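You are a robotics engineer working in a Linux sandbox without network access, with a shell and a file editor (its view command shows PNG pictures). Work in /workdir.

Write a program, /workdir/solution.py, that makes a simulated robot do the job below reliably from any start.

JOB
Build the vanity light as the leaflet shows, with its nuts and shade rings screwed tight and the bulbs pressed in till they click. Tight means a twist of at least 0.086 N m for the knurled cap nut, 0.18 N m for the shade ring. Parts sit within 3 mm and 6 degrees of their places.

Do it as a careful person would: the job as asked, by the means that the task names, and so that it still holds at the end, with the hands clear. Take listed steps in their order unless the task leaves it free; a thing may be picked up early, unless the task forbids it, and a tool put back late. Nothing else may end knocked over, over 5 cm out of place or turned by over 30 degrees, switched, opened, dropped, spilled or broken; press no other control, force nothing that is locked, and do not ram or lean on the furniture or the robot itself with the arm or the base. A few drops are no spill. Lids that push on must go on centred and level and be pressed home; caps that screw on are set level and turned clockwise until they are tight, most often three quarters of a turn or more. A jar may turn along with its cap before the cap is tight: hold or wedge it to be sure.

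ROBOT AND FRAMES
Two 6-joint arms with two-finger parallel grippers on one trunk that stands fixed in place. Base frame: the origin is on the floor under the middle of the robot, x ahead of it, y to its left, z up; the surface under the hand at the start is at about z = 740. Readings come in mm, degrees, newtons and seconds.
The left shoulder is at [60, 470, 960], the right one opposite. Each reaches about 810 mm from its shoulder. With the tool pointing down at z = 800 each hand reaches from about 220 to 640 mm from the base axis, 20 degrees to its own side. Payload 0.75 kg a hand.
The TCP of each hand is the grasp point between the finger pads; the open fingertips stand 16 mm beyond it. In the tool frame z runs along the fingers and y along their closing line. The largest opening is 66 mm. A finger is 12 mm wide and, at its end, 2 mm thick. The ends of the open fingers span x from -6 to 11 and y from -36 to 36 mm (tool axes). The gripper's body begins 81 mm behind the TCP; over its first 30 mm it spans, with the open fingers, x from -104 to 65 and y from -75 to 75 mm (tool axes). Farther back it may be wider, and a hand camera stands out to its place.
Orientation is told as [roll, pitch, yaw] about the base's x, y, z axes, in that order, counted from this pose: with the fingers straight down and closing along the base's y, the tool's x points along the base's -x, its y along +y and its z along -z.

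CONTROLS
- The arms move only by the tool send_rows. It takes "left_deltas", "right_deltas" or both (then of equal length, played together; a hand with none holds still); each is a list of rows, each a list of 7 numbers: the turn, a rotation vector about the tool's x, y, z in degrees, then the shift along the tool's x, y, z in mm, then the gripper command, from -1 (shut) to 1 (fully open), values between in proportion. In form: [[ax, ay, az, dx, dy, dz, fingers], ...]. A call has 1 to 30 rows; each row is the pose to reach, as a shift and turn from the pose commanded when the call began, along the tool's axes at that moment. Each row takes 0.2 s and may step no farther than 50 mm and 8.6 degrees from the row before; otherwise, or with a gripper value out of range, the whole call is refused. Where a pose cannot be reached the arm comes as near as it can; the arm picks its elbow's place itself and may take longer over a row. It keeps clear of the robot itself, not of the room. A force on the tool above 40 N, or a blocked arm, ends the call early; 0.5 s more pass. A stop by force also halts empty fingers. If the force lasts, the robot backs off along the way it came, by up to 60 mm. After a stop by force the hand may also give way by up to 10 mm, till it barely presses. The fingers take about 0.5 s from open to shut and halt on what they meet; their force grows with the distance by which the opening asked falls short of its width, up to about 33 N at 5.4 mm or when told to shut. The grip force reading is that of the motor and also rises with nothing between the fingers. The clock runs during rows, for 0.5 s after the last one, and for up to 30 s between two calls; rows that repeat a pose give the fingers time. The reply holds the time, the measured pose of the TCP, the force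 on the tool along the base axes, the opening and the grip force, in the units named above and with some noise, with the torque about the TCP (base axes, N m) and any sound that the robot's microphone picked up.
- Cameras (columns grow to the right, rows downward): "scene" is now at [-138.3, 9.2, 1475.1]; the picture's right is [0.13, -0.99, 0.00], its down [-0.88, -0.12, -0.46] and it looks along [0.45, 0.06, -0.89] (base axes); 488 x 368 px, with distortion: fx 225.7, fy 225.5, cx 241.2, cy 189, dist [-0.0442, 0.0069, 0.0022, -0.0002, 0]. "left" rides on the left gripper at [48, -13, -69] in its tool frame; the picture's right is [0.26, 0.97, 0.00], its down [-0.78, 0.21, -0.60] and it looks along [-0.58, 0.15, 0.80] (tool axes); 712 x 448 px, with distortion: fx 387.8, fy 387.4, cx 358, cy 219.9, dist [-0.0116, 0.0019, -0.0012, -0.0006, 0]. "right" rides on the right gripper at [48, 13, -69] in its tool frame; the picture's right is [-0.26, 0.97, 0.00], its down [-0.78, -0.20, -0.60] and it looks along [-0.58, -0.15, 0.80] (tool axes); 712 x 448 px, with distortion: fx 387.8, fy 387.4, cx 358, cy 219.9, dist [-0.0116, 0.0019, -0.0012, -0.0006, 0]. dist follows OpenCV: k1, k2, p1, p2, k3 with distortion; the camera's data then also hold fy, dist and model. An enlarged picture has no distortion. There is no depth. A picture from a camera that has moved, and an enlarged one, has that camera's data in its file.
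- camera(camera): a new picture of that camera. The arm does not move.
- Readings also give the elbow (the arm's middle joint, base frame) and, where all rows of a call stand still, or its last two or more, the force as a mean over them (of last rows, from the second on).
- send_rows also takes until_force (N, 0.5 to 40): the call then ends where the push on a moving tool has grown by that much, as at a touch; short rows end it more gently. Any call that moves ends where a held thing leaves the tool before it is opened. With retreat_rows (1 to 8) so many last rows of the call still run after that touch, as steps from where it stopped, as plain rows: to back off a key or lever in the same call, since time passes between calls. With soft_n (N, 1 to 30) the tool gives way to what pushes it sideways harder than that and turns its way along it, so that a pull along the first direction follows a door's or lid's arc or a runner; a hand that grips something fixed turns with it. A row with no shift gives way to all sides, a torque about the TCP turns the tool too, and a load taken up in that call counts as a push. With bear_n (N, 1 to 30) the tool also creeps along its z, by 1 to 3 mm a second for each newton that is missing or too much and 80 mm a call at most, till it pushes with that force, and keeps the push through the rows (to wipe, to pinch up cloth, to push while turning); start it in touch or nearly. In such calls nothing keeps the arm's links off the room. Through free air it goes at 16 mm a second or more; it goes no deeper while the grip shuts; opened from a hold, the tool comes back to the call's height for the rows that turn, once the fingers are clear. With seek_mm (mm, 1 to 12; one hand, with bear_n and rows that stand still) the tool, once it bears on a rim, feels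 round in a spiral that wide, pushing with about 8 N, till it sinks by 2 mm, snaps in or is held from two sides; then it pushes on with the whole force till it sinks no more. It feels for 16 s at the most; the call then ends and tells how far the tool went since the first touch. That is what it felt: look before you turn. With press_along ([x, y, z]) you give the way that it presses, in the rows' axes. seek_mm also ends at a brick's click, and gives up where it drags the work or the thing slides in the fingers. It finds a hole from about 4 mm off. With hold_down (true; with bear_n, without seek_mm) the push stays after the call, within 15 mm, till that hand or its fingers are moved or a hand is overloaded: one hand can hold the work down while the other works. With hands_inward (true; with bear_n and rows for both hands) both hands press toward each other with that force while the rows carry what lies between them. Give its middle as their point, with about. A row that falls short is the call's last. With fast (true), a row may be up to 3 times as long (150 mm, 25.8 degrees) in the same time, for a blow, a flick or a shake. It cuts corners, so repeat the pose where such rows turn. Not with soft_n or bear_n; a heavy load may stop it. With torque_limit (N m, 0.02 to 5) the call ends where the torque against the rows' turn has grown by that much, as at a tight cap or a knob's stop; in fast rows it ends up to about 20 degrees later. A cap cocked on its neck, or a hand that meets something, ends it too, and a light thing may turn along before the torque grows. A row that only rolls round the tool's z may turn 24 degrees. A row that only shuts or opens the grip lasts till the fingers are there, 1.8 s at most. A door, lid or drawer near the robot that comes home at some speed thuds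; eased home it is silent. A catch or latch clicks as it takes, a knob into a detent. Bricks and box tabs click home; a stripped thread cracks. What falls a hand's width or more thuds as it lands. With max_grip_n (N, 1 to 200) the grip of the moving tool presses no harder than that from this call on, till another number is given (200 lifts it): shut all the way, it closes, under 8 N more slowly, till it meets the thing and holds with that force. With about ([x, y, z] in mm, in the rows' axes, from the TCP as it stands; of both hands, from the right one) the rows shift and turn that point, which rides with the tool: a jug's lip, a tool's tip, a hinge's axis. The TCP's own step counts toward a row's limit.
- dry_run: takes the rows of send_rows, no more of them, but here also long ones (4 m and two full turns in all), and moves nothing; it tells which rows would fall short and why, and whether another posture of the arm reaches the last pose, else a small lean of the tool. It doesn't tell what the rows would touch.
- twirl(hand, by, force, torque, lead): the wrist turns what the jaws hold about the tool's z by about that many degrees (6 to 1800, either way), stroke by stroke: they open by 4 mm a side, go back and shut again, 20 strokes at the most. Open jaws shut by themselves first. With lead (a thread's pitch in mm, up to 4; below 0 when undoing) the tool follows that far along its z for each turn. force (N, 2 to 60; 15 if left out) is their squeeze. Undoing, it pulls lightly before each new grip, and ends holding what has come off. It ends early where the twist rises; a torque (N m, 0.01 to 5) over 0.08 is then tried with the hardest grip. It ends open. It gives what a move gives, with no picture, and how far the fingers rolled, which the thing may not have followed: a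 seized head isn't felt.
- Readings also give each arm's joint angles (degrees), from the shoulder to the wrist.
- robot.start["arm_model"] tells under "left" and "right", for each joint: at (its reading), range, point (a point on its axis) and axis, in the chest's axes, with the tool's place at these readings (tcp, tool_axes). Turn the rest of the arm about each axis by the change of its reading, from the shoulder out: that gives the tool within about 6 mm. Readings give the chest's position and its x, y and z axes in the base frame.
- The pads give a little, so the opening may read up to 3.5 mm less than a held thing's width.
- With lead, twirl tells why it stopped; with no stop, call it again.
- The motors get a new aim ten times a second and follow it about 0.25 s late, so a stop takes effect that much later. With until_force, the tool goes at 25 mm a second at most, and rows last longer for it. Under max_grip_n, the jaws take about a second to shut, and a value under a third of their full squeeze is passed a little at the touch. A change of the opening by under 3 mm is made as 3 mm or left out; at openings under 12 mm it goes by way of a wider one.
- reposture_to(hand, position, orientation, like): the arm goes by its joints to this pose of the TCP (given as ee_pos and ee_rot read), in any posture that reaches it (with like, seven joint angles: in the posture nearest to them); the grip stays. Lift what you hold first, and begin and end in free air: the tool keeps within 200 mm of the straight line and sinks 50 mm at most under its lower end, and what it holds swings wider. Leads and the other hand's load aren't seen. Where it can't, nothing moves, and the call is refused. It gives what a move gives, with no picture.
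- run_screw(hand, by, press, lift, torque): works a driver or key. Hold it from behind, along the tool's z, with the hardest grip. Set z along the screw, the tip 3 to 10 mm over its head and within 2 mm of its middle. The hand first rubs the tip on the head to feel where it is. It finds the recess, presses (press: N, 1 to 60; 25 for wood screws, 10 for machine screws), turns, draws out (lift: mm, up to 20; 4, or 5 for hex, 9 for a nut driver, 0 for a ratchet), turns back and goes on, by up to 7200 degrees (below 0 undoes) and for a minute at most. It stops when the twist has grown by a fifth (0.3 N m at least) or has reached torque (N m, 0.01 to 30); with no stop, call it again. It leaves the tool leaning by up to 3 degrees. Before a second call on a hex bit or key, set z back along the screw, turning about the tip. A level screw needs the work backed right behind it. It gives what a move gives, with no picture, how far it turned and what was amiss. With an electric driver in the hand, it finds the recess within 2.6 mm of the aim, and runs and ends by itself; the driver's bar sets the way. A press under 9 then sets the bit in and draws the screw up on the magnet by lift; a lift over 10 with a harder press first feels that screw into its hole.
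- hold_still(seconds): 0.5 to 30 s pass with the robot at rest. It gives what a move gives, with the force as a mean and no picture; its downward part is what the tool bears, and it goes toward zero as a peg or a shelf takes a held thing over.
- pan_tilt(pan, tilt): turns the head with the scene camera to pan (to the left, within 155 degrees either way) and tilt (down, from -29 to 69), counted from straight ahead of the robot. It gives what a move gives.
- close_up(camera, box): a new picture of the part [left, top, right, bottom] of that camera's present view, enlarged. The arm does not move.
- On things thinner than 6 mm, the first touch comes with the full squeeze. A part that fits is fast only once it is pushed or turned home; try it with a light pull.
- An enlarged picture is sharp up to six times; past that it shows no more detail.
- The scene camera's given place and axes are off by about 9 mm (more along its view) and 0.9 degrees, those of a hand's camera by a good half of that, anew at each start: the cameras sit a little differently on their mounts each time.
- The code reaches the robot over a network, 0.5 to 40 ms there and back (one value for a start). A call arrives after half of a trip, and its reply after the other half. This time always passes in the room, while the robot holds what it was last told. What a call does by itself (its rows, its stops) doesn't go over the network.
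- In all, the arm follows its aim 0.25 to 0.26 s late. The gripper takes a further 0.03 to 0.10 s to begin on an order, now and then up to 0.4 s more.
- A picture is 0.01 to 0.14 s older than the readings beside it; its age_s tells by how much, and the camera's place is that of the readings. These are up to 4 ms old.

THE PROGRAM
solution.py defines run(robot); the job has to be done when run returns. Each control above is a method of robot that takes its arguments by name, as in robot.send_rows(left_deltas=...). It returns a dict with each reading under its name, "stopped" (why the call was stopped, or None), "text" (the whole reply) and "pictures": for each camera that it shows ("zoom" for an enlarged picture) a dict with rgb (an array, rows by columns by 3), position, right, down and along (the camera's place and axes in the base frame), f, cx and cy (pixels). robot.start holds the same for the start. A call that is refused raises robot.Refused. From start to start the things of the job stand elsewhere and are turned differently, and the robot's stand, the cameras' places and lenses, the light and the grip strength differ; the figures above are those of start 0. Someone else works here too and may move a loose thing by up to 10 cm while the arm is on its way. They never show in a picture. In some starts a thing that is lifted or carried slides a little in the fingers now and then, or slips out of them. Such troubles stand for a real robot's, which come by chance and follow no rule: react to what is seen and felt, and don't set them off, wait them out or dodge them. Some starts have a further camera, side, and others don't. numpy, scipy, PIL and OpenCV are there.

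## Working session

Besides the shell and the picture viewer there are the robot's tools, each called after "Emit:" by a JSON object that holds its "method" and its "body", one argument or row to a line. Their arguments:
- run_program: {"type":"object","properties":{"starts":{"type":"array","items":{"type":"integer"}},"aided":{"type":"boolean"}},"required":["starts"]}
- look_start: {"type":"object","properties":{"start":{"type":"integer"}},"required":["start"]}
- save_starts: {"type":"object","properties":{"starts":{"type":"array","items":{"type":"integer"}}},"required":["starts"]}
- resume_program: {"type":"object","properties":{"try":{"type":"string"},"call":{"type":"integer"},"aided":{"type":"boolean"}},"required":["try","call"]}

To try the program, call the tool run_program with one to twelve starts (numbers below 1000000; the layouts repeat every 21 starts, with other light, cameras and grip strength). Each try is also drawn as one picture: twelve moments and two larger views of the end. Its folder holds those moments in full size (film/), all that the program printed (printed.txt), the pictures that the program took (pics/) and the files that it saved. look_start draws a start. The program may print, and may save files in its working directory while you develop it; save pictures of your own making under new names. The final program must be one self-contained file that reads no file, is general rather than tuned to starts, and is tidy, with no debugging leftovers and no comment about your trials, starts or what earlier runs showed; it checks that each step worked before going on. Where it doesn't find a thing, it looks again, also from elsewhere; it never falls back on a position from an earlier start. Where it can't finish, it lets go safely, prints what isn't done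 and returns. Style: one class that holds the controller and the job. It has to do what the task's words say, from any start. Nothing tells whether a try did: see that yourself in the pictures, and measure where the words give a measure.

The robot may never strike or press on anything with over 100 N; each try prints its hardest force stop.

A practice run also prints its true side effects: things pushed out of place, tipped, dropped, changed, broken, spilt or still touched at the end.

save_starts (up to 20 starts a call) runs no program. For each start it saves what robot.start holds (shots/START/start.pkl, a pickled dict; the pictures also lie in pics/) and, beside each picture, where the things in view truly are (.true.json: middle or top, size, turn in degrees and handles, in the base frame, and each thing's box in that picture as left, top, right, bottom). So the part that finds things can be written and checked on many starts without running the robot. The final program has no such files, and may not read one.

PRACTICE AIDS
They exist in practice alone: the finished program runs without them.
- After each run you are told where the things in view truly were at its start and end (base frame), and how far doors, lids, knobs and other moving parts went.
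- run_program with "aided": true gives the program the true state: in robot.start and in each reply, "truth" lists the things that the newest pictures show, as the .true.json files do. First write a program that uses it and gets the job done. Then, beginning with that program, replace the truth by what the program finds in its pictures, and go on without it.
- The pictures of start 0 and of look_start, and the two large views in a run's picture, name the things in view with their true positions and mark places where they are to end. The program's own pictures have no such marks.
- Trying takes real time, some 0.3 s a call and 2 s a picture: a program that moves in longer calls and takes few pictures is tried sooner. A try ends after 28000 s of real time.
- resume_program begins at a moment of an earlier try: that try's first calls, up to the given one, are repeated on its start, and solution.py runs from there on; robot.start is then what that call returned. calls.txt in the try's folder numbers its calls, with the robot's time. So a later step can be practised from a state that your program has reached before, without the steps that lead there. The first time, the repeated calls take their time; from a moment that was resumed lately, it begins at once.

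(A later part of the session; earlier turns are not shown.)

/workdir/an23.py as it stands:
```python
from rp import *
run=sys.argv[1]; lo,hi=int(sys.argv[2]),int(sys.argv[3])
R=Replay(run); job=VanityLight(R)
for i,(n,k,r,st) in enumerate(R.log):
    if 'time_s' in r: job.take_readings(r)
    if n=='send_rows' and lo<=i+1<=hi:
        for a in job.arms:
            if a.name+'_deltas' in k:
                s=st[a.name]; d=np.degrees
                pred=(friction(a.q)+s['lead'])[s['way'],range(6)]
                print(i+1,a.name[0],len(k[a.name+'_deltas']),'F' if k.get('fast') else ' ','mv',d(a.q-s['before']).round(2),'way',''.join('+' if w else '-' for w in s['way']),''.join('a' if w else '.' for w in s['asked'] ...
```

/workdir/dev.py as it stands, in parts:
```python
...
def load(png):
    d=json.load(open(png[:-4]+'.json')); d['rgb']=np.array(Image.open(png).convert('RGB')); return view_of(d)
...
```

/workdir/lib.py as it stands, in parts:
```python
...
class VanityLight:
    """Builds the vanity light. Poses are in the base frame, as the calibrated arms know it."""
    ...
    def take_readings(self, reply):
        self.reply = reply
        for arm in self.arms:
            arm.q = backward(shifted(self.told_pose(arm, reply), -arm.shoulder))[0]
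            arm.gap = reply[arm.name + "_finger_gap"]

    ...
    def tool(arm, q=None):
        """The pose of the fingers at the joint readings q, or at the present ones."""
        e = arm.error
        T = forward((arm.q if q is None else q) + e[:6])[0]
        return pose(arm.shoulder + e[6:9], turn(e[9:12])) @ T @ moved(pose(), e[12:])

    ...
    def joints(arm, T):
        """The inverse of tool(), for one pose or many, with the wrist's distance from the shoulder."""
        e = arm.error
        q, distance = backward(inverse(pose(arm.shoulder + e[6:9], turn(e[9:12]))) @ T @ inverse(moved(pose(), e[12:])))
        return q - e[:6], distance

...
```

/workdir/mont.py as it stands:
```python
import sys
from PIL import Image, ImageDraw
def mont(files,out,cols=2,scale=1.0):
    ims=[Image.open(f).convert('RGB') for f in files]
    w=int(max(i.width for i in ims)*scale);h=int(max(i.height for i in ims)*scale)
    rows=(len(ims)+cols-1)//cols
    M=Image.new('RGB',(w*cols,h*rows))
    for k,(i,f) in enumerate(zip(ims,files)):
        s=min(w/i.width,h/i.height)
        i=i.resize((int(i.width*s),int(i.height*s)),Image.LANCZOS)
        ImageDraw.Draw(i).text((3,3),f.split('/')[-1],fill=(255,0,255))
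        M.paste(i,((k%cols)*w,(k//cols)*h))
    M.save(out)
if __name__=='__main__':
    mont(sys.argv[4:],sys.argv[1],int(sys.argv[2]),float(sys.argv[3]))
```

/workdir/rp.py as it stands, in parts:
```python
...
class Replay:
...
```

```bash
cd /workdir && python3 an23.py 013_start26 9 62 | cut -c1-175; sed -n '/KEPT/,$p' runs/013_start26/notes.txt | cut -c1-180 | head -50; ls runs/013_start47/pics | tail -4; ls runs/013_start5/pics | tail -18 | grep png
```

```text
11 l 6 F mv [ 42.65  -3.62  32.62  -3.24 -28.89  43.59] way +++--+ aaaaaa aim-q [ 0.33  0.26  0.07 -0.3  -0.35  0.09] surpr [ 0.16  0.3  -0.05 -0.1  -0.06 -0.16] told q3 0.0
12 r 9 F mv [-48.23   3.06  47.17   0.68 -69.83  36.77] way -+++-+ aaaaaa aim-q [-0.3  -0.32  0.94 -0.05 -1.16  0.18] surpr [-0.13 -0.07  0.74 -0.25 -0.81 -0.05] told q3 0.0
14 r 3   mv [ 0.26  6.07  0.61 -1.81 -7.39  1.89] way +++--+ aaaaaa aim-q [-0.02 -0.06  0.54  0.27 -0.9  -0.72] surpr [-0.2   0.22  0.25  0.45 -0.46 -0.94] told q3 0.0
15 r 1   mv [-0.04  0.06  0.18 -0.32  1.03 -0.86] way +++-++ ...aa. aim-q [ 0.01 -0.12  0.36 -0.24 -0.4   0.13] surpr [-0.12  0.09  0.01 -0.14 -0.61 -0.  ] told q3 0.0
16 r 1   mv [ 0.    0.11  0.06 -0.14 -1.27  0.31] way +++--+ ....a. aim-q [ 0.01 -0.23  0.3  -0.1  -0.36 -0.18] surpr [-0.12 -0.01 -0.05  0.03  0.16 -0.32] told q3 0.0
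17 r 2   mv [-0.08  3.71 -1.74  0.21 -2.36  0.33] way -+-+-- aaaaaa aim-q [-0.31 -0.12 -0.43  0.77 -0.72 -0.93] surpr [-0.11  0.1   0.35  0.64 -0.24 -0.68] told q3 0.0
18 r 1   mv [-0.1   0.11 -0.13  0.85 -0.08 -1.09] way -+-+-- ...... aim-q [-0.21 -0.24 -0.3  -0.08 -0.64  0.16] surpr [ 0.02 -0.03  0.4  -0.3  -0.09  0.49] told q3 0.0
19 r 4   mv [-0.17 -3.92 -0.67  0.41  4.99 -0.51] way ---++- .aaaaa aim-q [-0.04 -2.56 -0.62 -0.11 -0.28  0.08] surpr [ 0.19 -0.07  0.07 -0.33 -0.41  0.42] told q3 0.0
21 r 6 F mv [27.2  -7.31 -8.2  -0.99 15.08  0.09] way ++--+- aaaaaa aim-q [ 0.12 -0.14 -1.28 -0.04  0.33 -0.19] surpr [-0.01  0.08 -0.61  0.09  0.29  0.06] told q3 0.0
23 r 3   mv [ 0.46  2.75  3.37 -0.82 -5.91  1.2 ] way +++--+ aaaaaa aim-q [-0.04 -0.14  0.02  0.11 -0.86 -0.38] surpr [-0.17  0.05 -0.33  0.22 -0.32 -0.52] told q3 0.0
26 r 1   mv [ 0.01  0.04  0.43 -0.02 -1.59 -0.51] way +++--+ ...aa. aim-q [-0.05 -0.18 -0.41 -0.25  0.09  0.13] surpr [-0.13 -0.   -0.68 -0.2   0.71  0.08] told q3 0.0
27 r 1   mv [ 0.    0.07  0.04 -0.26 -0.21  0.05] way +++--+ ...aa. aim-q [-0.05 -0.25 -0.45 -0.31 -0.39  0.08] surpr [-0.13 -0.07 -0.72 -0.2   0.15  0.03] told q3 0.0
28 r 2   mv [-0.29  0.89  0.83  0.65 -1.53 -0.76] way -+++-- aaaaaa aim-q [-0.09 -0.15 -0.23 -0.18 -0.06  0.32] surpr [ 0.14  0.03 -0.5  -0.32  0.44  0.56] told q3 0.0
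29 r 2   mv [ 0.02  1.81  0.81 -0.14 -2.61  0.18] way +++--+ aaaaaa aim-q [ 0.21 -0.19 -0.22 -0.44 -0.03  0.55] surpr [ 0.13 -0.02 -0.49 -0.28  0.47  0.5 ] told q3 0.0
30 r 3   mv [-0.    2.47  0.67 -0.19 -3.13  0.21] way +++--+ aaaaaa aim-q [ 0.21 -0.07 -0.05 -0.41 -0.35  0.53] surpr [ 0.13  0.11 -0.32 -0.26  0.15  0.47] told q3 0.0
32 r 1   mv [ 0.08  0.13  0.02 -0.76  0.05  0.74] way +++--+ ...... aim-q [ 0.13 -0.2  -0.07  0.35 -0.4  -0.21] surpr [ 0.05 -0.02 -0.34  0.51  0.1  -0.26] told q3 0.0
36 r 8 F mv [-12.44  37.17 -61.6    2.09  43.69 -88.16] way -++--- aaaaaa aim-q [-0.    0.34 -1.74 -0.26  0.98 -0.07] surpr [ 0.23  0.6  -2.01 -0.11  1.47  0.17] told q3 0.0
38 r 3   mv [-0.06  2.69  1.57  0.21 -3.87 -0.09] way -+++-- aaaaaa aim-q [-0.17  0.01 -0.77  0.37  0.29 -0.38] surpr [ 0.    0.18 -0.96  0.23  0.7  -0.19] told q3 0.0
39 r 1   mv [-0.03  0.25 -0.24  0.22  0.39 -0.09] way -+-++- ..aaaa aim-q [-0.15 -0.24 -1.13  0.21  0.11 -0.35] surpr [ 0.03 -0.11 -0.37  0.01  0.   -0.11] told q3 0.0
40 r 1   mv [-0.03  0.1  -0.48  0.31  0.28 -0.12] way -+-++- ..a.aa aim-q [-0.12 -0.33 -1.21 -0.1   0.27 -0.25] surpr [ 0.06 -0.21 -0.36 -0.3   0.16  0.02] told q3 0.0
41 r 1   mv [-0.    0.06 -0.11 -0.32 -0.54  0.09] way -+---- ...aa. aim-q [-0.11 -0.39 -1.09  0.01 -0.19 -0.34] surpr [ 0.06 -0.27 -0.16  0.19  0.14 -0.07] told q3 0.0
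42 r 2   mv [ 0.01  1.76  2.57  0.01 -4.04 -0.3 ] way +++--- aaa.aa aim-q [ 0.15  0.41 -1.76 -0.01  0.96 -0.05] surpr [ 0.07  0.53 -1.86  0.13  1.25  0.21] told q3 0.0
43 r 1   mv [ 0.06  0.07 -0.09 -0.11  0.12  0.1 ] way +++--- ...... aim-q [ 0.1   0.34 -1.67  0.1   0.85 -0.15] surpr [-0.01  0.38 -1.68  0.23  1.05  0.06] told q3 0.0
44 r 4   mv [ 0.12 -2.64 -0.21  0.    2.85 -0.08] way +---+- .aa.a. aim-q [-0.03 -3.08 -1.34  0.09  0.6  -0.06] surpr [-0.13 -0.05 -0.4   0.23  0.45  0.15] told q3 0.0
46 r 5 F mv [ 11.97 -16.25  13.45  -0.19   2.31   2.32] way +-+--+ aaaaaa aim-q [ 0.44 -2.89 -0.11 -0.06  0.06  0.36] surpr [ 0.34 -0.03 -0.12  0.08  0.26  0.3 ] told q3 0.0
48 r 3   mv [ 0.43  2.28  3.3   0.22 -5.19  0.19] way ++++-+ aaaaaa aim-q [ 0.04 -0.03 -0.78  0.22  0.56 -0.  ] surpr [-0.15 -0.02 -0.76  0.02  0.7  -0.13] told q3 0.0
51 r 1   mv [-0.08  0.57 -0.79  0.02  0.52 -0.09] way -+-++- a.aaaa aim-q [-0.32 -0.6  -0.94  0.33  0.33 -0.27] surpr [-0.14 -0.59  0.08  0.12  0.1  -0.06] told q3 0.0
52 r 1   mv [-0.03  0.06 -0.99  0.01  1.03 -0.03] way -+-++- a.aaaa aim-q [-0.33 -0.65 -0.95  0.35  0.43 -0.24] surpr [-0.12 -0.64  0.05  0.11  0.17 -0.01] told q3 0.0
53 r 1   mv [-0.09  0.05 -0.09 -0.1   0.15 -0.05] way -+--+- ...aa. aim-q [-0.24 -0.7  -0.85 -0.21  0.35 -0.18] surpr [-0.   -0.69  0.13 -0.09  0.05  0.04] told q3 0.0
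54 r 2   mv [-0.08  0.22  1.3   0.31 -1.74 -0.09] way -+++-- aaaaa. aim-q [-0.18 -0.17 -0.2   0.17  0.08 -0.1 ] surpr [ 0.06 -0.16 -0.1  -0.09  0.13  0.13] told q3 0.0
55 r 2   mv [ 0.06  0.08  0.17 -0.22 -0.34  0.04] way +++--- aaaaa. aim-q [ 0.14  0.2  -0.01 -0.   -0.4  -0.14] surpr [-0.01  0.21  0.1   0.14 -0.34  0.09] told q3 0.0
57 r 3   mv [ 0.52  0.04 -0.07  0.32 -0.38 71.3 ] way +++--- aaaaa. aim-q [ -0.38   0.16   0.06  -0.32  -0.01 -71.44] surpr [ -0.53   0.17   0.17  -0.19   0.04 -71.21] told q3
58 r 3   mv [-0.24  0.17 -0.18 -0.18 -1.18 71.47] way +++--- aaaaa. aim-q [  -0.14   -0.01    0.24   -0.15    1.17 -142.91] surpr [  -0.29    0.01    0.35   -0.01    1.23 -142
60 r 1   mv [-0.02  0.   -0.02  0.12 -0.01  0.53] way +++--- aaaaa. aim-q [  -0.12   -0.01    0.27   -0.26    1.18 -143.44] surpr [  -0.27    0.      0.37   -0.13    1.23 -143
[35 27.5] KEPT 35
[35 27.5] best 3 1.6643542312674793 [33.24 59.45 47.78 -0.55 70.75  1.32] 576.4804332354785
[37 29.7]    truth shade ring [ 105. -207.   10.] in tool [-1.09  1.81 72.59] 80.0 0
[37 29.7] fit ring 0.65 224 [-1.16 -1.2  -0.89  0.3   0.5  -0.  ] in tool [ 0.53  1.33 83.47]
[38 30.9] pre tcp [ 104.64 -209.25   47.68] err [-0.94 -1.52 -3.02 -0.23 -0.06 -0.14] F [2.6, 2.2, 3.3] Tz 0.0 q6 1.2 gap 60.1 grip 0.0
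[41 33.3] settle 1.1369030374374232
[42 34.4] at tcp [ 102.97 -210.02   17.24] err [-2.36 -2.45 -3.86 -0.06  0.04  0.11] F [2.2, 0.9, 2.2] Tz -0.01 q6 0.7 gap 60.1 grip 0.1
[43 35.8] shut tcp [ 102.67 -209.93   16.95] err [-2.67 -2.36 -4.15 -0.2   0.07  0.11] F [-0.8, -0.9, 4.8] Tz 0.02 q6 0.8 gap 43.9 grip 27.0
[44 37.2] lifted tcp [ 101.57 -209.22   44.41] err [-1.1   0.71 -2.54  0.01  0.01  0.24] F [-0.8, -0.2, -5.5] Tz 0.03 q6 0.7 gap 43.9 grip 27.0
[45 37.2]    truth shade ring [ 104. -207.   37.] in tool [-3.88  0.27  7.46] 80.0 0
[45 37.2] fit ring 0.74 334 [ 1.16 -0.46  1.12 -0.42 -0.12  0.01] in tool [-2.78 -0.19 16.7 ]
[45 37.2] best 4 0.030950549370325948 [45.41 42.14 65.96 -0.24 69.92  3.3 ] 539.7467935950147
[47 38.7] look 0.7 253 [-0.1   0.14  0.22 -0.19  0.44  0.07]
[47 38.7]    truth shade ring [   2. -141.  126.] in tool [-3.29  0.93  7.15] 90.0 0
[48 39.9] hover tcp [  -4.2  -141.82   95.71] err [-2.02 -0.12 -3.99 -0.07  0.05  0.04] F [1.1, 0.8, 3.5] Tz 0.0 q6 3.3 gap 43.6 grip 26.5
[49 39.9] look 0.54 252 [ 2.93  0.95 -2.62 -0.44  1.81 -0.59]
[50 39.9]    truth frosted dish shade [   0. -141.   51.] in tool [-4.85 -2.75 45.38] 54.0 0
[50 39.9]    truth shade ring [  -2. -139.   88.] in tool [-4.74  0.17  8.39] 89.0 0
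[50 39.9] fit ring 0.75 330 [ 0.44  0.41 -0.07 -0.06  0.03  0.  ] in tool [-3.38 -0.16 16.77]
[53 42.2] settle 0.7390523678646139
[53 42.2] settled tcp [  -1.86 -141.95   99.36] err [ 0.77  0.17 -0.41 -0.38  0.1   0.14] F [-7.9, -7.9, -1.1] Tz -0.01 q6 3.1 gap 43.6 grip 26.6
[54 43.1] down 7 tcp [  -2.74 -142.52   90.85] err [-0.11 -0.4  -1.92 -0.02  0.14  0.02] F [0.3, 2.0, 2.2] Tz 0.01 q6 3.0 gap 43.6 grip 26.7
[55 44.1] down 13 tcp [  -2.53 -142.54   89.23] err [ 0.1  -0.42  2.45 -0.11 -0.07  0.11] F [-0.4, -1.5, 12.5] Tz -0.01 q6 3.0 gap 43.6 grip 26.4
[56 44.1]    truth frosted dish shade [   0. -141.   51.] in tool [-3.63 -0.65 38.52] 54.0 0
[56 44.1]    truth shade ring [   0. -140.   81.] in tool [-4.28  0.18  8.52] 89.0 0
[56 44.1] KEPT 56
[56 44.1] stroke rows 6
[57 45.4] send_rows tcp [  -5.46 -137.05   89.22] err None F [-2.7, 0.5, -1.5] Tz 0.1 q6 74.3 gap 43.2 grip 24.9
[57 45.4]       torque about tool z -0.104
[57 45.4] total 71.3031981594803
[58 46.5] send_rows tcp [   0.11 -135.73   88.58] err None F [7.9, 9.1, 2.8] Tz 0.01 q6 145.8 gap 43.2 grip 24.9
[58 46.5]       torque about tool z -0.010
[58 46.5] total 142.77101695552884
[59 46.5]    truth frosted dish shade [  -3. -144.   51.] in tool [-8.97 -1.51 37.29] 54.0 0
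[59 46.5]    truth shade ring [  -3. -142.   80.] in tool [-6.15 -2.43  8.38] -50.0 0
[60 47.9]    > send_rows right hand out of reach, approached as far as the arm can: row 1 (row 1: the arm can't take that pose from this posture; short by 0.0 mm and 3.0 degrees)
[60 47.9] send_rows tcp [   0.11 -135.52   88.69] err None F [-1.9, -1.4, -0.7] Tz -0.02 q6 146.3 gap 54.1 grip 0.0
[60 47.9] REFUSED send_rows row 1 steps farther than a row can; nothing moved
[60 47.9] Traceback (most recent call last):
  File "solution.py", line 853, in run
    try: job.main()
         ~~~~~~~~^^
  File "solution.py", line 818, in main
    self.survey(); [self.nut,self.ring,self.bulb][int(os.getcwd().split('start')[-1])//21]()
                   ~~~~~~~~~~~~~~~~~~~~~~~~~~~~~~~~~~~~~~~~~~~~~~~~~~~~~~~~~~~~~~~~~~~~~~~^^
  File "solution.py", line 801, in ring
    self.screw(R,54,.2); self.leave(R,56,'ring',-140,62)
    ~~~~~~~~~~^^^^^^^^^
  File "solution.py", line 777, in screw
    self.rows(a,[[0,0,0,0,0,0,o]]); self.rows(a,[[0,0,-back*(i+1),0,0,0,o] for i in range(5)],fast=True); self.rows(a,[[0,0,0,0,0,0,-1]])
015_left.json
015_left.png
024_left.json
024_left.png
040_zoom.png
044_right.png
053_right.png
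055_right.png
058_right.png
059_zoom.png
064_right.png
067_right.png
070_right.png
```

```bash
cd /workdir && ls runs | tr '\n' ' '; cat exp6.py | head -40; sed -n 1,40p an21.py
```

```text
002_start1 003_start0 004_start0 005_start0 005_start11 005_start3 006_start0 006_start1 006_start10 006_start13 006_start18 006_start3 006_start5 006_start7 007_start0 008_start10 008_start11 008_start12 008_start13 008_start17 008_start19 008_start3 008_start4 008_start5 008_start6 008_start7 008_start9 009_start5 010_start5 011_start12 011_start5 012_start26 012_start47 012_start5 013_start26 013_start47 013_start5 class Dev(VanityLight):
    def nudge(self,tag,dq,n=1,hold=0):
        rows={}
        for a in self.arms:
            back=inverse(forward(a.aim)[0]); rr=[]
            d=np.radians(dq[a.name] if isinstance(dq,dict) else dq)
            for i in range(n):
                T=back@forward(a.aim+d*(i+1)/n)[0]; rr.append([*np.degrees(rotvec(T)),*T[:3,3],1])
            a.aim=a.aim+d; rows[a.name+'_deltas']=rr
        self.take_readings(self.robot.send_rows(**rows)); self.show(tag)
        for _ in range(hold): self.take_readings(self.robot.hold_still(seconds=.5)); self.show('hold')
    def show(self,tag): self.data.append((tag,[(a.aim.copy(),a.q.copy(),self.reply[a.name+'_joint angles']) for a in self.arms]))
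    def main(self):
        L,R=self.arms; self.data=[]
        def at(a,r,b,z): return pose([60+r*math.cos(b),a.shoulder[1]+r*math.sin(b),z],spins(2,b)@DOWN)
        P={'left':at(L,580,.3,880),'right':at(R,450,0,880)}
        for a in self.arms: self.jump(a,P[a.name])
        self.nudge('start',np.zeros(6),hold=1); e=np.eye(6)
        for j,s,ns in ((1,.5,(3,9,9)),(2,.4,(4,6,6)),(4,.25,(3,5,5)),(0,.2,(3,4,4)),(3,.25,(3,4,4))):
            for k,n in enumerate(ns):
                for i in range(n): self.nudge(f'j{j+1}'+'+-'[k%2],e[j]*s*(1,-1)[k%2],hold=int(i==n-1))
        for n in (1,2,4):
            for dz in (45,-35,-10):
                self.nudge(f'z{dz} n{n}',{a.name:np.degrees(self.joints(a,shifted(P[a.name],[0,0,dz]))[0]-self.joints(a,P[a.name])[0]) for a in self.arms},n=n if dz!=45 else 2,hold=1)
                P={k:shifted(T,[0,0,dz]) for k,T in P.items()}
        pickle.dump(self.data,open('data.pkl','wb'))
import pickle,numpy as np,sys
from lib import *
np.set_printoptions(precision=2,suppress=True,linewidth=220,formatter={'float':lambda v:'%5.2f'%v})
D=[pickle.load(open(f'runs/011_start{s}/data.pkl','rb')) for s in (5,12)]
SG=np.array([-1,1,1,-1,1,-1])
def jr(x): return np.array(x[2])[[0,1,3,4,5,6]]*SG
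for d in D:
    for k in (0,1):
        A=np.array([jr(r[1][k])-np.degrees(r[1][k][1]) for r in d[:85]]); print('reading - q from pose: mean',A.mean(0),'sd',A.std(0))
        # noise of each while j1/j4 are stepped (others still)
        idx=[i for i,r in enumerate(d) if r[0][:2] in('j1','j4')]
        print('   step sd readings',np.diff([jr(d[i][1][k]) for i in idx],axis=0).std(0)/1.41,' pose-q',np.diff([np.degrees(d[i][1][k][1]) for i in idx],axis=0).std(0)/1.41)
        idx=[i for i,r in enumerate(d) if r[0]=='hold' and 20<i<90]
        print('   pose noise',np.array([difference(forward(d[i][1][k][1])[0],forward(d[i-1][1][k][1])[0])*[1,1,1,57,57,57] for i in idx]).std(0)/1.41)
for i in range(len(D[0])):
    tag=D[0][i][0]
    if tag[0]=='j': j=int(tag[1])-1
    if tag[0]=='z' or i<2: j=-1
    if j in(2,4,3): print(tag.ljust(8),np.array([np.degrees(d[i][1][k][0])[j]-jr(d[i][1][k])[j] for d in D for k in (0,1)]))
    elif j<0: print(tag.ljust(8),' | '.join(str((np.degrees(d[i][1][k][0])-jr(d[i][1][k]))[[1,2,4]]) for d in D for k in (0,1)))
```

```bash
cd /workdir && python3 an21.py | grep -v '^j[45]' | head -70
```

```text
reading - q from pose: mean [ 0.00  0.16 -0.26  0.00  0.15  0.05] sd [ 0.04  0.07  0.13  0.03  0.08  0.04]
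   step sd readings [ 0.08  0.03  0.32  0.13  0.24  0.04]  pose-q [ 0.07  0.05  0.31  0.12  0.25  0.06]
   pose noise [ 0.12  0.06  0.14  0.01  0.04  0.00]
reading - q from pose: mean [ 0.11  0.10 -0.13 -0.51  0.08  0.65] sd [ 0.38  0.04  0.05  0.32  0.06  0.22]
   step sd readings [ 0.08  0.02  0.04  0.14  0.03  0.08]  pose-q [ 0.07  0.02  0.04  0.15  0.03  0.08]
   pose noise [ 0.14  0.05  0.14  0.00  0.05  0.00]
reading - q from pose: mean [ 0.01  0.17 -0.26  0.00  0.15  0.05] sd [ 0.04  0.07  0.12  0.04  0.08  0.02]
   step sd readings [ 0.11  0.02  0.12  0.08  0.13  0.03]  pose-q [ 0.10  0.05  0.18  0.08  0.16  0.03]
   pose noise [ 0.16  0.07  0.12  0.01  0.04  0.00]
reading - q from pose: mean [ 0.07  0.09 -0.12 -0.42  0.08  0.63] sd [ 0.40  0.05  0.05  0.36  0.05  0.22]
   step sd readings [ 0.07  0.02  0.02  0.16  0.05  0.12]  pose-q [ 0.07  0.02  0.02  0.14  0.05  0.11]
   pose noise [ 0.12  0.04  0.11  0.00  0.03  0.02]
start    [-0.78  0.04 -0.38] | [-0.24  0.10 -0.16] | [-0.58 -0.56  0.12] | [-0.24  0.10 -0.16]
hold     [-0.88  0.04 -0.38] | [-0.24  0.00 -0.16] | [-0.58 -0.56  0.12] | [-0.34  0.00 -0.06]
j3+      [-0.66 -0.10  0.54 -0.10]
j3+      [ 0.04  0.00  0.44  0.30]
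j3+      [ 0.34  0.00 -0.06  0.30]
j3+      [ 0.44  0.40  0.54  0.30]
hold     [ 0.44  0.40  0.54  0.20]
j3-      [ 0.84  0.00  0.84 -0.20]
j3-      [ 0.54 -0.20  0.44 -0.50]
j3-      [ 0.74 -0.40  0.04 -0.60]
j3-      [ 1.24 -0.40  0.74 -0.60]
j3-      [ 0.74 -0.40  0.64 -0.50]
j3-      [ 0.44 -0.50  0.14 -0.30]
hold     [ 0.44 -0.50  0.14 -0.30]
j3+      [ 0.24 -0.10  0.44  0.20]
j3+      [ 0.14  0.20 -0.06  0.30]
j3+      [-0.06  0.50  0.34  0.50]
j3+      [ 0.14  0.20  0.14  0.40]
j3+      [ 0.64  0.40  0.44  0.30]
j3+      [ 0.64  0.30  0.04  0.50]
hold     [ 0.64  0.30  0.04  0.50]
hold     [ 0.17  0.29 -0.13  0.19]
hold     [-0.88 -0.56 -0.48 -0.36]
hold     [ 0.27 -0.01 -0.73 -0.01]
hold     [ 0.25  1.75  0.25  1.85]
hold     [-0.25  0.15 -0.45  0.15]
hold     [-0.05  1.75  0.15  1.55]
z45 n1   [-0.44 -1.06  0.43] | [-2.54 -0.59 -0.02] | [-1.04 -0.06 -0.17] | [-2.74 -0.39  0.18]
hold     [-0.54 -0.76  0.33] | [-2.54 -0.49 -0.12] | [-1.44  0.44 -0.37] | [-2.64 -0.29  0.08]
z-35 n1  [-2.66  1.49 -0.99] | [-0.44  0.81 -0.82] | [-3.66  1.19 -0.79] | [-0.44  0.51 -0.52]
hold     [-2.56  1.19 -0.79] | [-0.64  0.81 -0.62] | [-3.46  0.79 -0.49] | [-0.44  0.41 -0.32]
z-10 n1  [-2.58  1.44 -0.83] | [-0.54  0.80 -0.71] | [-3.38  0.94 -0.73] | [-0.44  0.40 -0.41]
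hold     [-2.58  1.34 -0.83] | [-0.54  0.80 -0.61] | [-3.28  0.94 -0.73] | [-0.54  0.30 -0.31]
z45 n2   [-0.54 -1.06  0.43] | [-2.64 -0.59  0.08] | [-1.84  1.64 -1.07] | [-2.74 -0.59  0.28]
hold     [-1.04  0.14 -0.17] | [-2.54 -0.49 -0.02] | [-2.04  2.04 -1.37] | [-2.64 -0.49  0.18]
z-35 n2  [-3.06  1.49 -0.89] | [-0.54  0.61 -0.52] | [-3.66  1.29 -0.89] | [-0.44  0.61 -0.62]
hold     [-3.06  1.19 -0.69] | [-0.64  0.61 -0.42] | [-3.36  0.69 -0.49] | [-0.44  0.31 -0.42]
z-10 n2  [-2.98  2.34 -1.23] | [-0.64  0.80 -0.51] | [-3.28  0.94 -0.73] | [-0.44  0.40 -0.51]
hold     [-2.98  2.24 -1.23] | [-0.64  0.70 -0.41] | [-3.28  0.84 -0.73] | [-0.44  0.40 -0.41]
z45 n4   [-2.64  3.44 -1.77] | [-3.04 -0.19 -0.02] | [-0.84 -0.56  0.13] | [-2.54 -0.59  0.28]
hold     [-2.94  4.04 -2.17] | [-2.94  0.01 -0.22] | [-0.84 -0.46  0.03] | [-2.54 -0.49  0.08]
z-35 n4  [-3.76  1.19 -0.79] | [-0.64  0.41 -0.32] | [-3.46  1.29 -0.89] | [-0.44  0.51 -0.52]
hold     [-3.76  1.09 -0.79] | [-0.64  0.31 -0.32] | [-3.36  0.99 -0.69] | [-0.44  0.41 -0.52]
z-10 n4  [-3.68  1.14 -0.83] | [-0.44  0.60 -0.41] | [-3.38  1.14 -0.73] | [-0.54  0.40 -0.41]
hold     [-3.58  0.94 -0.73] | [-0.54  0.50 -0.41] | [-3.38  1.04 -0.73] | [-0.54  0.40 -0.41]
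```

```bash
cd /workdir && cat > an24.py <<'EOF'
from rp import *
rows=[]
for run in ['007_start0','009_start5','012_start5','012_start26','012_start47','013_start5','013_start26','013_start47']+[os.path.basename(r) for r in glob.glob('runs/008_*')]:
    try: s,log=pickle.load(open(f'runs/{run}/log.pkl','rb'))
    except Exception as e: print(run,e); continue
    R=Replay(run); job=VanityLight(R); ok={'left':False,'right':False}
    for i,l in enumerate(R.log):
        if len(l)<4: break
        n,k,r,st=l
        if 'time_s' in r: job.take_readings(r)
        if r['stopped'] or 'bear_n' in k or n=='twirl': ok={'left':False,'right':False}
        if n=='reposture_to': ok[k['hand']]=True
        for a in job.arms:
            if st and ok[a.name] and (a.name+'_deltas' in k or k.get('hand')==a.name):
                s=st[a.name]; d=np.degrees
                rows.append((job.joints(a,job.tool(a))[1],run,i+1,a.name[0],n[0],len(k.get(a.name+'_deltas',[])),d(a.q-s['before'])[[1,2,4]],''.join('+' if w else '-' for w in s['way'][[1,2,4]]),d(s['aim']-a.q)[[1,2,4]],d(a.q)[[1,2,4]],a.gap))
for r in sorted(rows,key=lambda r:r[0]):
    if r[0]>530 and not r[1].startswith('008'): print('%.0f'%r[0],r[1][:3],r[1][9:],*r[2:6],r[6].round(1),r[7],r[8].round(2),r[9].round(0),round(r[10]))
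EOF
python3 an24.py | cut -c1-150 | tail -90
```

```text
537 013 26 48 r s 3 [ 2.3  3.3 -5.2] ++- [-0.03 -0.78  0.56] [42. 66. 70.] 44
538 013 26 55 r s 2 [ 0.1  0.2 -0.3] ++- [ 0.2  -0.01 -0.4 ] [43. 66. 69.] 44
538 013 26 54 r s 2 [ 0.2  1.3 -1.7] ++- [-0.17 -0.2   0.08] [43. 66. 70.] 44
539 013 26 51 r s 1 [ 0.6 -0.8  0.5] +-+ [-0.6  -0.94  0.33] [43. 66. 70.] 44
541 012 26 55 r s 2 [-0.   0.3 -0.5] ++- [ 0.44  0.19 -0.74] [44. 65. 70.] 44
541 013 26 52 r s 1 [ 0.1 -1.   1. ] +-+ [-0.65 -0.95  0.43] [43. 65. 71.] 44
542 013 26 53 r s 1 [ 0.  -0.1  0.1] +-+ [-0.7  -0.85  0.35] [43. 65. 71.] 44
542 012 26 54 r s 2 [ 0.   0.3 -0.5] ++- [-0.05  0.12 -0.39] [44. 65. 71.] 44
543 012 26 53 r s 2 [ 0.8  0.1 -0.6] ++- [-0.41  0.09 -0.2 ] [44. 64. 71.] 44
543 012 26 50 r s 3 [ 1.7  3.9 -5.5] ++- [-0.23 -0.08 -0.03] [43. 64. 72.] 44
543 012 5 8 r s 5 [ 21.2 -26.5   5.1] +-+ [ 0.36 -2.04  1.  ] [ 14.  64. 102.] 66
544 013 5 8 r s 5 [ 21.8 -27.3   5.8] +-+ [ 0.02 -1.59  0.66] [ 15.  63. 102.] 66
544 013 47 8 r s 6 [ 21.6 -27.    5.5] +-+ [ 0.48 -1.51  0.5 ] [ 14.  63. 102.] 66
545 009 5 8 r s 5 [ 21.8 -27.1   5.6] +-+ [ 0.18 -1.75  0.86] [ 15.  63. 102.] 66
545 012 26 8 r s 5 [ 21.4 -26.5   5. ] +-+ [ 0.11 -1.32  0.63] [ 14.  63. 102.] 66
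545 012 47 8 r s 6 [ 21.7 -27.1   5.6] +-+ [ 0.32 -1.38  0.39] [ 14.  63. 102.] 66
545 013 26 46 r s 5 [-16.3  13.5   2.3] -+- [-2.89 -0.11  0.06] [40. 63. 75.] 44
545 013 26 8 r s 5 [ 21.8 -26.8   5.4] +-+ [-0.14 -0.97  0.25] [ 15.  63. 102.] 66
547 009 5 11 r s 5 [ 21.5  -1.2 -22.4] +-- [-0.97  0.67 -1.  ] [36. 62. 80.] 66
549 007 0 90 l s 1 [-0.   0.1 -0. ] ++- [-0.54 -0.04 -0.04] [45. 61. 73.] 6
550 007 0 88 l s 1 [ 0.  0. -0.] ++- [-0.58  0.02 -0.07] [45. 61. 73.] 20
550 007 0 86 l s 1 [ 0.  0. -0.] ++- [-0.56  0.03 -0.1 ] [45. 61. 73.] 35
550 007 0 84 l s 1 [ 0.1  0.1 -0.1] ++- [-0.54  0.06 -0.14] [45. 61. 73.] 50
550 007 0 83 l s 2 [ 0.6  0.2 -0.9] ++- [-0.43  0.18 -0.28] [45. 61. 73.] 66
550 007 0 76 l s 2 [ 2.9  4.  -6.9] ++- [-0.3  -0.   -0.08] [44. 61. 74.] 66
550 007 0 79 l s 1 [-0.1  0.1 -0. ] -+- [-3.33 -0.   -0.17] [45. 61. 74.] 66
550 007 0 80 l s 1 [-0.2 -0.   0.1] -+- [-3.37  0.03 -0.42] [44. 61. 74.] 66
550 007 0 81 l s 1 [-0.3 -0.  -0.3] -+- [-3.03  0.05 -0.38] [44. 61. 74.] 66
550 007 0 78 l s 1 [ 0.3 -0.1  0.4] +++ [-0.62  0.08 -0.22] [45. 61. 74.] 66
552 012 26 48 r s 5 [-16.3  13.8   1.8] -+- [-3.3   0.59 -0.53] [42. 60. 77.] 44
555 013 47 19 l s 1 [-0.1  0.4 -0.2] ++- [-0.61 -0.1  -0.  ] [54. 58. 67.] 50
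556 013 47 14 l s 3 [ 4.   3.8 -8.2] ++- [-0.57  0.1  -0.19] [54. 58. 68.] 66
556 013 47 18 l s 2 [ 0.6  1.3 -2.1] ++- [-0.66  0.28 -0.24] [54. 58. 68.] 66
557 013 47 15 l s 1 [ 0.3 -0.5  0.5] +-+ [-0.83 -0.87  0.5 ] [54. 58. 69.] 66
557 013 47 20 l s 4 [-3.  -0.9  4. ] --+ [-2.74 -0.42 -0.2 ] [51. 58. 71.] 24
559 013 47 16 l s 1 [-0.1 -0.8  0.8] +-+ [-0.77 -0.59  0.29] [54. 57. 70.] 66
559 007 0 74 l s 7 [ 18.7 -44.3  24.8] ++- [-0.06 -0.72  0.26] [41. 57. 81.] 66
559 013 47 17 l s 1 [ 0.  -0.1  0.1] +-+ [-0.81 -0.5   0.61] [54. 57. 70.] 66
561 012 26 60 r r 0 [-2.8 -4.9  7.5] --+ [-2.91 -0.8   0.24] [45. 56. 80.] 56
563 012 47 12 l s 9 [ 56.  -35.1 -20.6] ++- [ 0.16 -0.94  0.32] [49. 55. 76.] 66
564 013 47 12 l s 9 [ 56.4 -35.6 -20.3] ++- [-0.11 -0.56 -0.06] [50. 54. 77.] 66
569 009 5 43 l s 2 [ 0.1  0.2 -1. ] ++- [ 0.12 -0.03 -0.87] [53. 51. 75.] 55
569 009 5 46 l s 1 [ 0.4 -0.1 -0.5] ++- [-0.3   0.03 -0.37] [53. 51. 75.] 66
569 007 0 11 r s 5 [ 29.7 -39.3   9.4] +-+ [ 0.15 -1.48  0.71] [ 22.  51. 106.] 66
570 009 5 42 l s 2 [ 1.2  0.1 -0.7] ++- [-0.48 -0.35 -0.58] [53. 51. 76.] 55
570 009 5 39 l s 1 [ 0.2  0.  -0.2] ++- [-0.01 -1.04 -0.05] [51. 51. 77.] 55
570 009 5 38 l s 1 [-0.2  0.1  0. ] -+- [-2.82 -1.01 -0.09] [51. 51. 77.] 55
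570 009 5 37 l s 1 [-0.3  0.   0.1] -++ [-3.01 -0.96  0.37] [51. 51. 77.] 55
570 009 5 36 l s 1 [ 0.   0.1 -0.4] -+- [-3.1  -0.92  0.07] [52. 51. 77.] 55
570 009 5 34 l s 2 [ 2.4  2.9 -6.1] ++- [-0.14 -0.79 -0.26] [52. 51. 77.] 55
571 007 0 11 l s 5 [ 29.8 -40.   10.2] +-+ [-0.13 -0.74  0.19] [ 23.  51. 107.] 66
572 013 5 29 l s 1 [-0.1  0.1  0.2] +-+ [-0.06 -1.69  0.76] [52. 50. 78.] 55
572 013 5 27 l s 1 [-0.1  0.2 -0.8] +-- [-0.07 -1.63  0.43] [52. 50. 77.] 55
572 013 26 42 r s 2 [ 1.8  2.6 -4. ] ++- [ 0.41 -1.76  0.96] [59. 50. 69.] 60
572 013 5 28 l s 1 [ 0.  -0.1  0.1] +-+ [-0.12 -1.41  0.76] [52. 50. 77.] 55
572 013 26 43 r s 1 [ 0.1 -0.1  0.1] ++- [ 0.34 -1.67  0.85] [59. 50. 70.] 44
572 013 5 24 l s 3 [ 1.9  1.9 -4.2] ++- [-0.18 -0.52 -0.32] [52. 50. 78.] 55
572 013 26 44 r s 4 [-2.6 -0.2  2.9] --+ [-3.08 -1.34  0.6 ] [56. 50. 72.] 44
573 012 5 28 l s 1 [-0.1  0.1 -0.1] +-+ [-0.14 -1.3   0.58] [53. 49. 78.] 55
573 012 5 29 l s 1 [0. 0. 0.] +-+ [-0.14 -1.29  0.58] [53. 49. 78.] 55
573 012 5 24 l s 3 [ 2.2  1.7 -4.3] ++- [-0.15 -0.56 -0.28] [53. 49. 78.] 55
573 012 5 27 l s 1 [ 0.  -0.1 -0.4] +-- [-0.19 -1.04  0.01] [53. 49. 78.] 55
574 012 5 30 l s 2 [ 0.5 -1.   0.6] +-+ [ 1.14 -2.05  0.94] [53. 48. 78.] 55
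575 013 26 38 r s 3 [ 2.7  1.6 -3.9] ++- [ 0.01 -0.77  0.29] [57. 48. 73.] 60
575 013 26 39 r s 1 [ 0.2 -0.2  0.4] +-+ [-0.24 -1.13  0.11] [57. 48. 74.] 60
575 013 5 30 l s 2 [ 1.1 -2.1  1.2] +-+ [ 0.44 -0.93  0.05] [53. 48. 79.] 55
575 009 5 31 l s 5 [ 10.3 -33.9  24.2] ++- [ 0.1  -1.92  0.2 ] [49. 48. 83.] 55
575 013 5 22 l s 5 [ 11.  -34.6  24.5] ++- [ 0.07 -1.88  0.53] [50. 48. 82.] 55
575 012 5 22 l s 5 [ 10.6 -34.   23.8] ++- [ 0.14 -1.98  0.39] [50. 48. 83.] 55
576 009 5 47 l r 0 [-3.4 -3.7  6.6] --+ [-2.55 -1.54  0.8 ] [50. 48. 81.] 66
576 013 26 40 r s 1 [ 0.1 -0.5  0.3] +-+ [-0.33 -1.21  0.27] [57. 48. 74.] 60
576 013 26 41 r s 1 [ 0.1 -0.1 -0.5] +-- [-0.39 -1.09 -0.19] [57. 47. 74.] 60
577 012 26 45 r s 1 [-0.1  0.4 -0.5] ++- [-0.36 -0.49  0.19] [60. 47. 72.] 44
577 013 26 36 r s 8 [ 37.2 -61.6  43.7] ++- [ 0.34 -1.74  0.98] [54. 47. 77.] 60
577 012 26 44 r s 2 [ 2.4  1.3 -3.2] ++- [-0.47 -0.14 -0.34] [60. 47. 73.] 60
578 012 26 41 r s 1 [ 0.2  0.2 -1. ] ++- [ 0.09 -1.13  0.39] [57. 46. 74.] 60
578 012 26 42 r s 1 [ 0.2 -0.   0.9] +-+ [-0.12 -1.33  0.37] [58. 46. 75.] 60
578 012 26 46 r s 4 [-2.5 -0.5  3.4] --+ [-3.23 -0.95  0.16] [58. 46. 76.] 44
578 012 26 40 r s 3 [ 2.   3.3 -4.6] ++- [ 0.31 -0.92  0.39] [57. 46. 75.] 60
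579 012 26 43 r s 1 [ 0.4 -1.2  0.7] +-+ [-0.53 -0.67  0.06] [58. 45. 76.] 60
583 012 26 38 r s 8 [ 38.4 -65.3  46.4] ++- [-0.6   1.14 -1.04] [55. 43. 80.] 60
585 013 5 33 l r 0 [-2.1 -6.   8.2] --+ [-3.24 -0.37 -0.12] [53. 42. 87.] 66
586 012 5 33 l r 0 [-2.1 -5.6  7.4] --+ [-2.76 -1.44  0.78] [52. 40. 88.] 66
605 007 0 20 r s 7 [ 24.6 -34.3   9.3] +-- [-0.21 -1.29  0.54] [ 47.  17. 116.] 66
```

```bash
cd /workdir
rm -f m1.png; python3 mont.py m1.png 2 0.9 runs/013_start47/pics/024_left.png runs/013_start5/pics/058_right.png runs/013_start5/pics/059_zoom.png runs/013_start5/pics/055_right.png
```

```text
(no output)
```

View /workdir/m1.png

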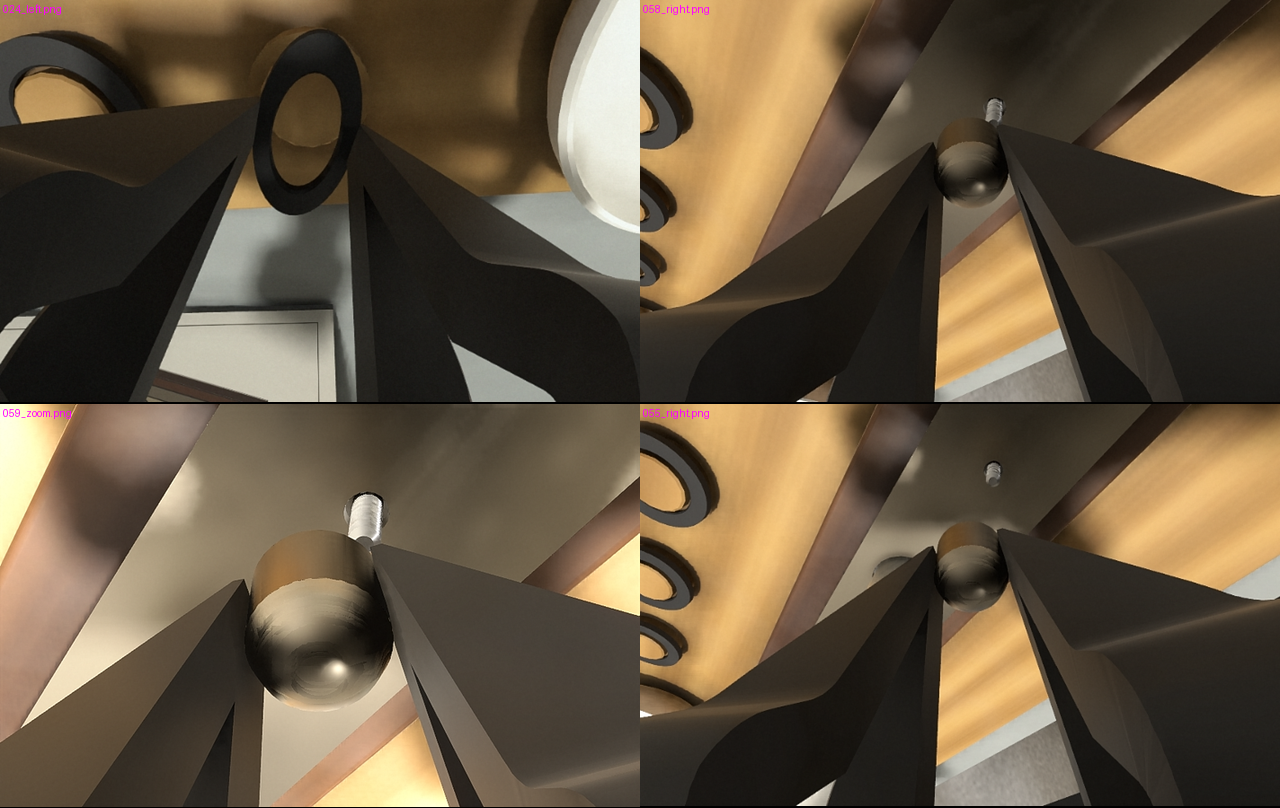

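```bash
cd /workdir && cat truths.py; cat > an25.py <<'EOF'
import json,glob,numpy as np,pickle
ALL={}
for s in range(20):
    T={}
    for f in glob.glob(f'shots/{s}/**/*.true.json',recursive=True):
        d=json.load(open(f))
        for t in (d if isinstance(d,list) else d.get('things',d.get('truth'))): T[(t['name'],tuple(np.round(np.array(t['centre'])/6)))]=t
    for f in glob.glob(f'runs/008_start{s}/log.pkl'):
        st,log=pickle.load(open(f,'rb'))
        for r in [st]+[l[2] for l in log]:
            for t in r.get('truth',[]): T[(t['name'],tuple(np.round(np.array(t['centre'])/6)))]=t
    L=[]
    for t in T.values():
        if not any(t['name']==u['name'] and np.linalg.norm(np.subtract(t['centre'],u['centre']))<8 for u in L): L.append(t)
    ALL[s]=L
    g=np.mean([t['centre'] for t in L if 'gasket' in t['name']],0)-[130,125,0]
    out=f'{s:2d} F({g[0]:.0f},{g[1]:.0f})'
    for k in ('nut','cup','dish','shade ring','bulb'):
        out+=' '+k[-4:]+':'+''.join('(%d,%d%s)'%(*t['centre'][:2],'' if t['tilt']<4 or k=='bulb' else ' t%d'%t['tilt']) for t in L if k in t['name'])
    print(out)
pickle.dump(ALL,open('alltruth.pkl','wb'))
EOF
python3 an25.py
```

```text
import json,glob,sys
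for s in (range(20) if len(sys.argv)<2 else map(int,sys.argv[1:])):
    seen={}
    for f in sorted(glob.glob(f'shots/{s}/pics/*.true.json')):
        for t in json.load(open(f))['things']:
            seen[(t['name'],tuple(t['centre']))]=t
    print('== start',s)
    names=sorted(set(k[0] for k in seen))
    for n in names:
        print('  ',n[:14].ljust(14),' '.join(f"({t['centre'][0]:.0f},{t['centre'][1]:.0f},{t['centre'][2]:.0f} y{t['yaw']:.0f} t{t['tilt']})" for k,t in sorted(seen.items()) if k[0]==n), set(tuple(t['size']) for k,t in seen.items() if k[0]==n) if s==0 else '')
 0 F(443,150) nut:(420,-220)(262,-262 t87) cup:(367,-339 t16)(335,-161)(420,-140) dish:(327,523)(558,509)(609,-197) ring:(581,116)(560,13) bulb:(528,709)(408,699)
 1 F(443,150) nut:(438,-202)(376,-393) cup:(277,-142 t19)(335,-279)(442,-138) dish:(370,475)(540,475)(563,-179) ring:(588,87)(573,25) bulb:(449,687)(565,744)
 2 F(443,200) nut:(420,-170)(383,-161) cup:(303,-111)(339,-220)(440,-105) dish:(333,561)(523,530)(602,-143) ring:(622,148)(557,87) bulb:(333,770)(585,729)
 3 F(493,100) nut:(486,-249)(412,-239) cup:(351,-173)(344,-296)(470,-190) dish:(420,425)(579,440)(595,-235) ring:(586,-131)(673,-129) bulb:(447,618)(634,559)
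 4 F(443,150) nut:(479,-206)(637,-57 t87) cup:(366,-294)(294,-162)(420,-140) dish:(356,506)(540,475)(602,-231) ring:(536,102)(570,16) bulb:(416,660)(549,719)
 5 F(443,50) nut:(420,-320)(276,-386) cup:(344,-206)(356,-387)(424,-265) dish:(370,375)(559,383)(562,-307) ring:(548,-157)(611,-47)(621,-163) bulb:(342,574)(512,544)
 6 F(493,200) nut:(494,-150)(552,-268) cup:(321,-96 t16)(366,-192)(470,-90) dish:(362,670 t4)(646,535)(619,-150) ring:(606,150)(673,71) bulb:(652,668)(517,725)
 7 F(443,50) nut:(411,-304)(261,-344) cup:(330,-230)(340,-387)(420,-240) dish:(370,375)(540,375)(562,-340) ring:(545,-214)(584,-98)(642,-176 t14) bulb:(272,482)(696,399)
 8 F(443,150) nut:(456,-191)(382,-272) cup:(323,-367)(315,-255)(420,-140) dish:(370,475)(540,475)(612,-242) ring:(685,-106)(606,34) bulb:(531,663)(693,506)
 9 F(493,200) nut:(542,-162)(440,-71) cup:(363,-67)(327,-166 t19)(457,-166) dish:(420,525)(590,525)(670,-115) ring:(549,-86)(604,150)(679,69 t23) bulb:(661,695)(330,682)
10 F(443,250) nut:(436,-103)(431,-311) cup:(506,-91)(347,-142)(420,-40) dish:(314,754 t8)(540,575)(629,-87 t15) ring:(572,109)(633,174 t19) bulb:(269,514)(696,576)
11 F(443,350) nut:(451,9)(324,99) cup:(349,-36)(363,-139 t16)(420,60) dish:(370,675)(540,675)(642,2 t10) ring:(573,305)(607,213) bulb:(489,796)(303,796)
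12 F(443,150) nut:(456,-226)(375,-238) cup:(622,-81)(280,-300 t23)(404,-150) dish:(326,470)(540,475)(545,-185) ring:(573,105)(538,1)(542,-311) bulb:(418,655)(723,495)(585,666)
13 F(443,250) nut:(470,-101)(305,-213) cup:(366,-201)(277,-122 t19)(395,-50) dish:(382,572)(540,575)(595,-125) ring:(573,205)(636,117 t16) bulb:(327,716)(593,676)
14 F(443,250) nut:(486,-74)(316,-196) cup:(291,-24)(370,-177)(406,-36) dish:(574,754 t8)(510,598)(597,-81) ring:(612,225)(564,154) bulb:(320,734)(453,771)
15 F(443,250) nut:(420,-120)(445,-290) cup:(292,-43)(379,-172)(467,-32) dish:(370,575)(527,610)(606,-139) ring:(563,199)(573,125) bulb:(443,786)(282,735)
16 F(443,50) nut:(411,-297)(546,-375) cup:(366,-366)(477,-418)(473,-318) dish:(370,375)(540,375)(623,-266) ring:(712,324)(594,-47) bulb:(341,572)(414,562)
17 F(443,200) nut:(421,-144)(523,-10) cup:(299,-124)(308,-219)(420,-90) dish:(336,518)(516,541)(557,-208) ring:(575,72)(502,-64) bulb:(282,608)(405,726)
18 F(443,150) nut:(458,-208)(515,-87) cup:(313,-313)(291,-225)(396,-215) dish:(370,475)(540,475)(588,-259) ring:(603,93)(531,76) bulb:(659,412)(486,716)
19 F(443,200) nut:(442,-143)(657,-99) cup:(330,-284 t18)(322,-91)(420,-90) dish:(370,525)(655,544 t8)(545,-135) ring:(545,99)(633,-16 t19) bulb:(499,510)(520,745)
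```

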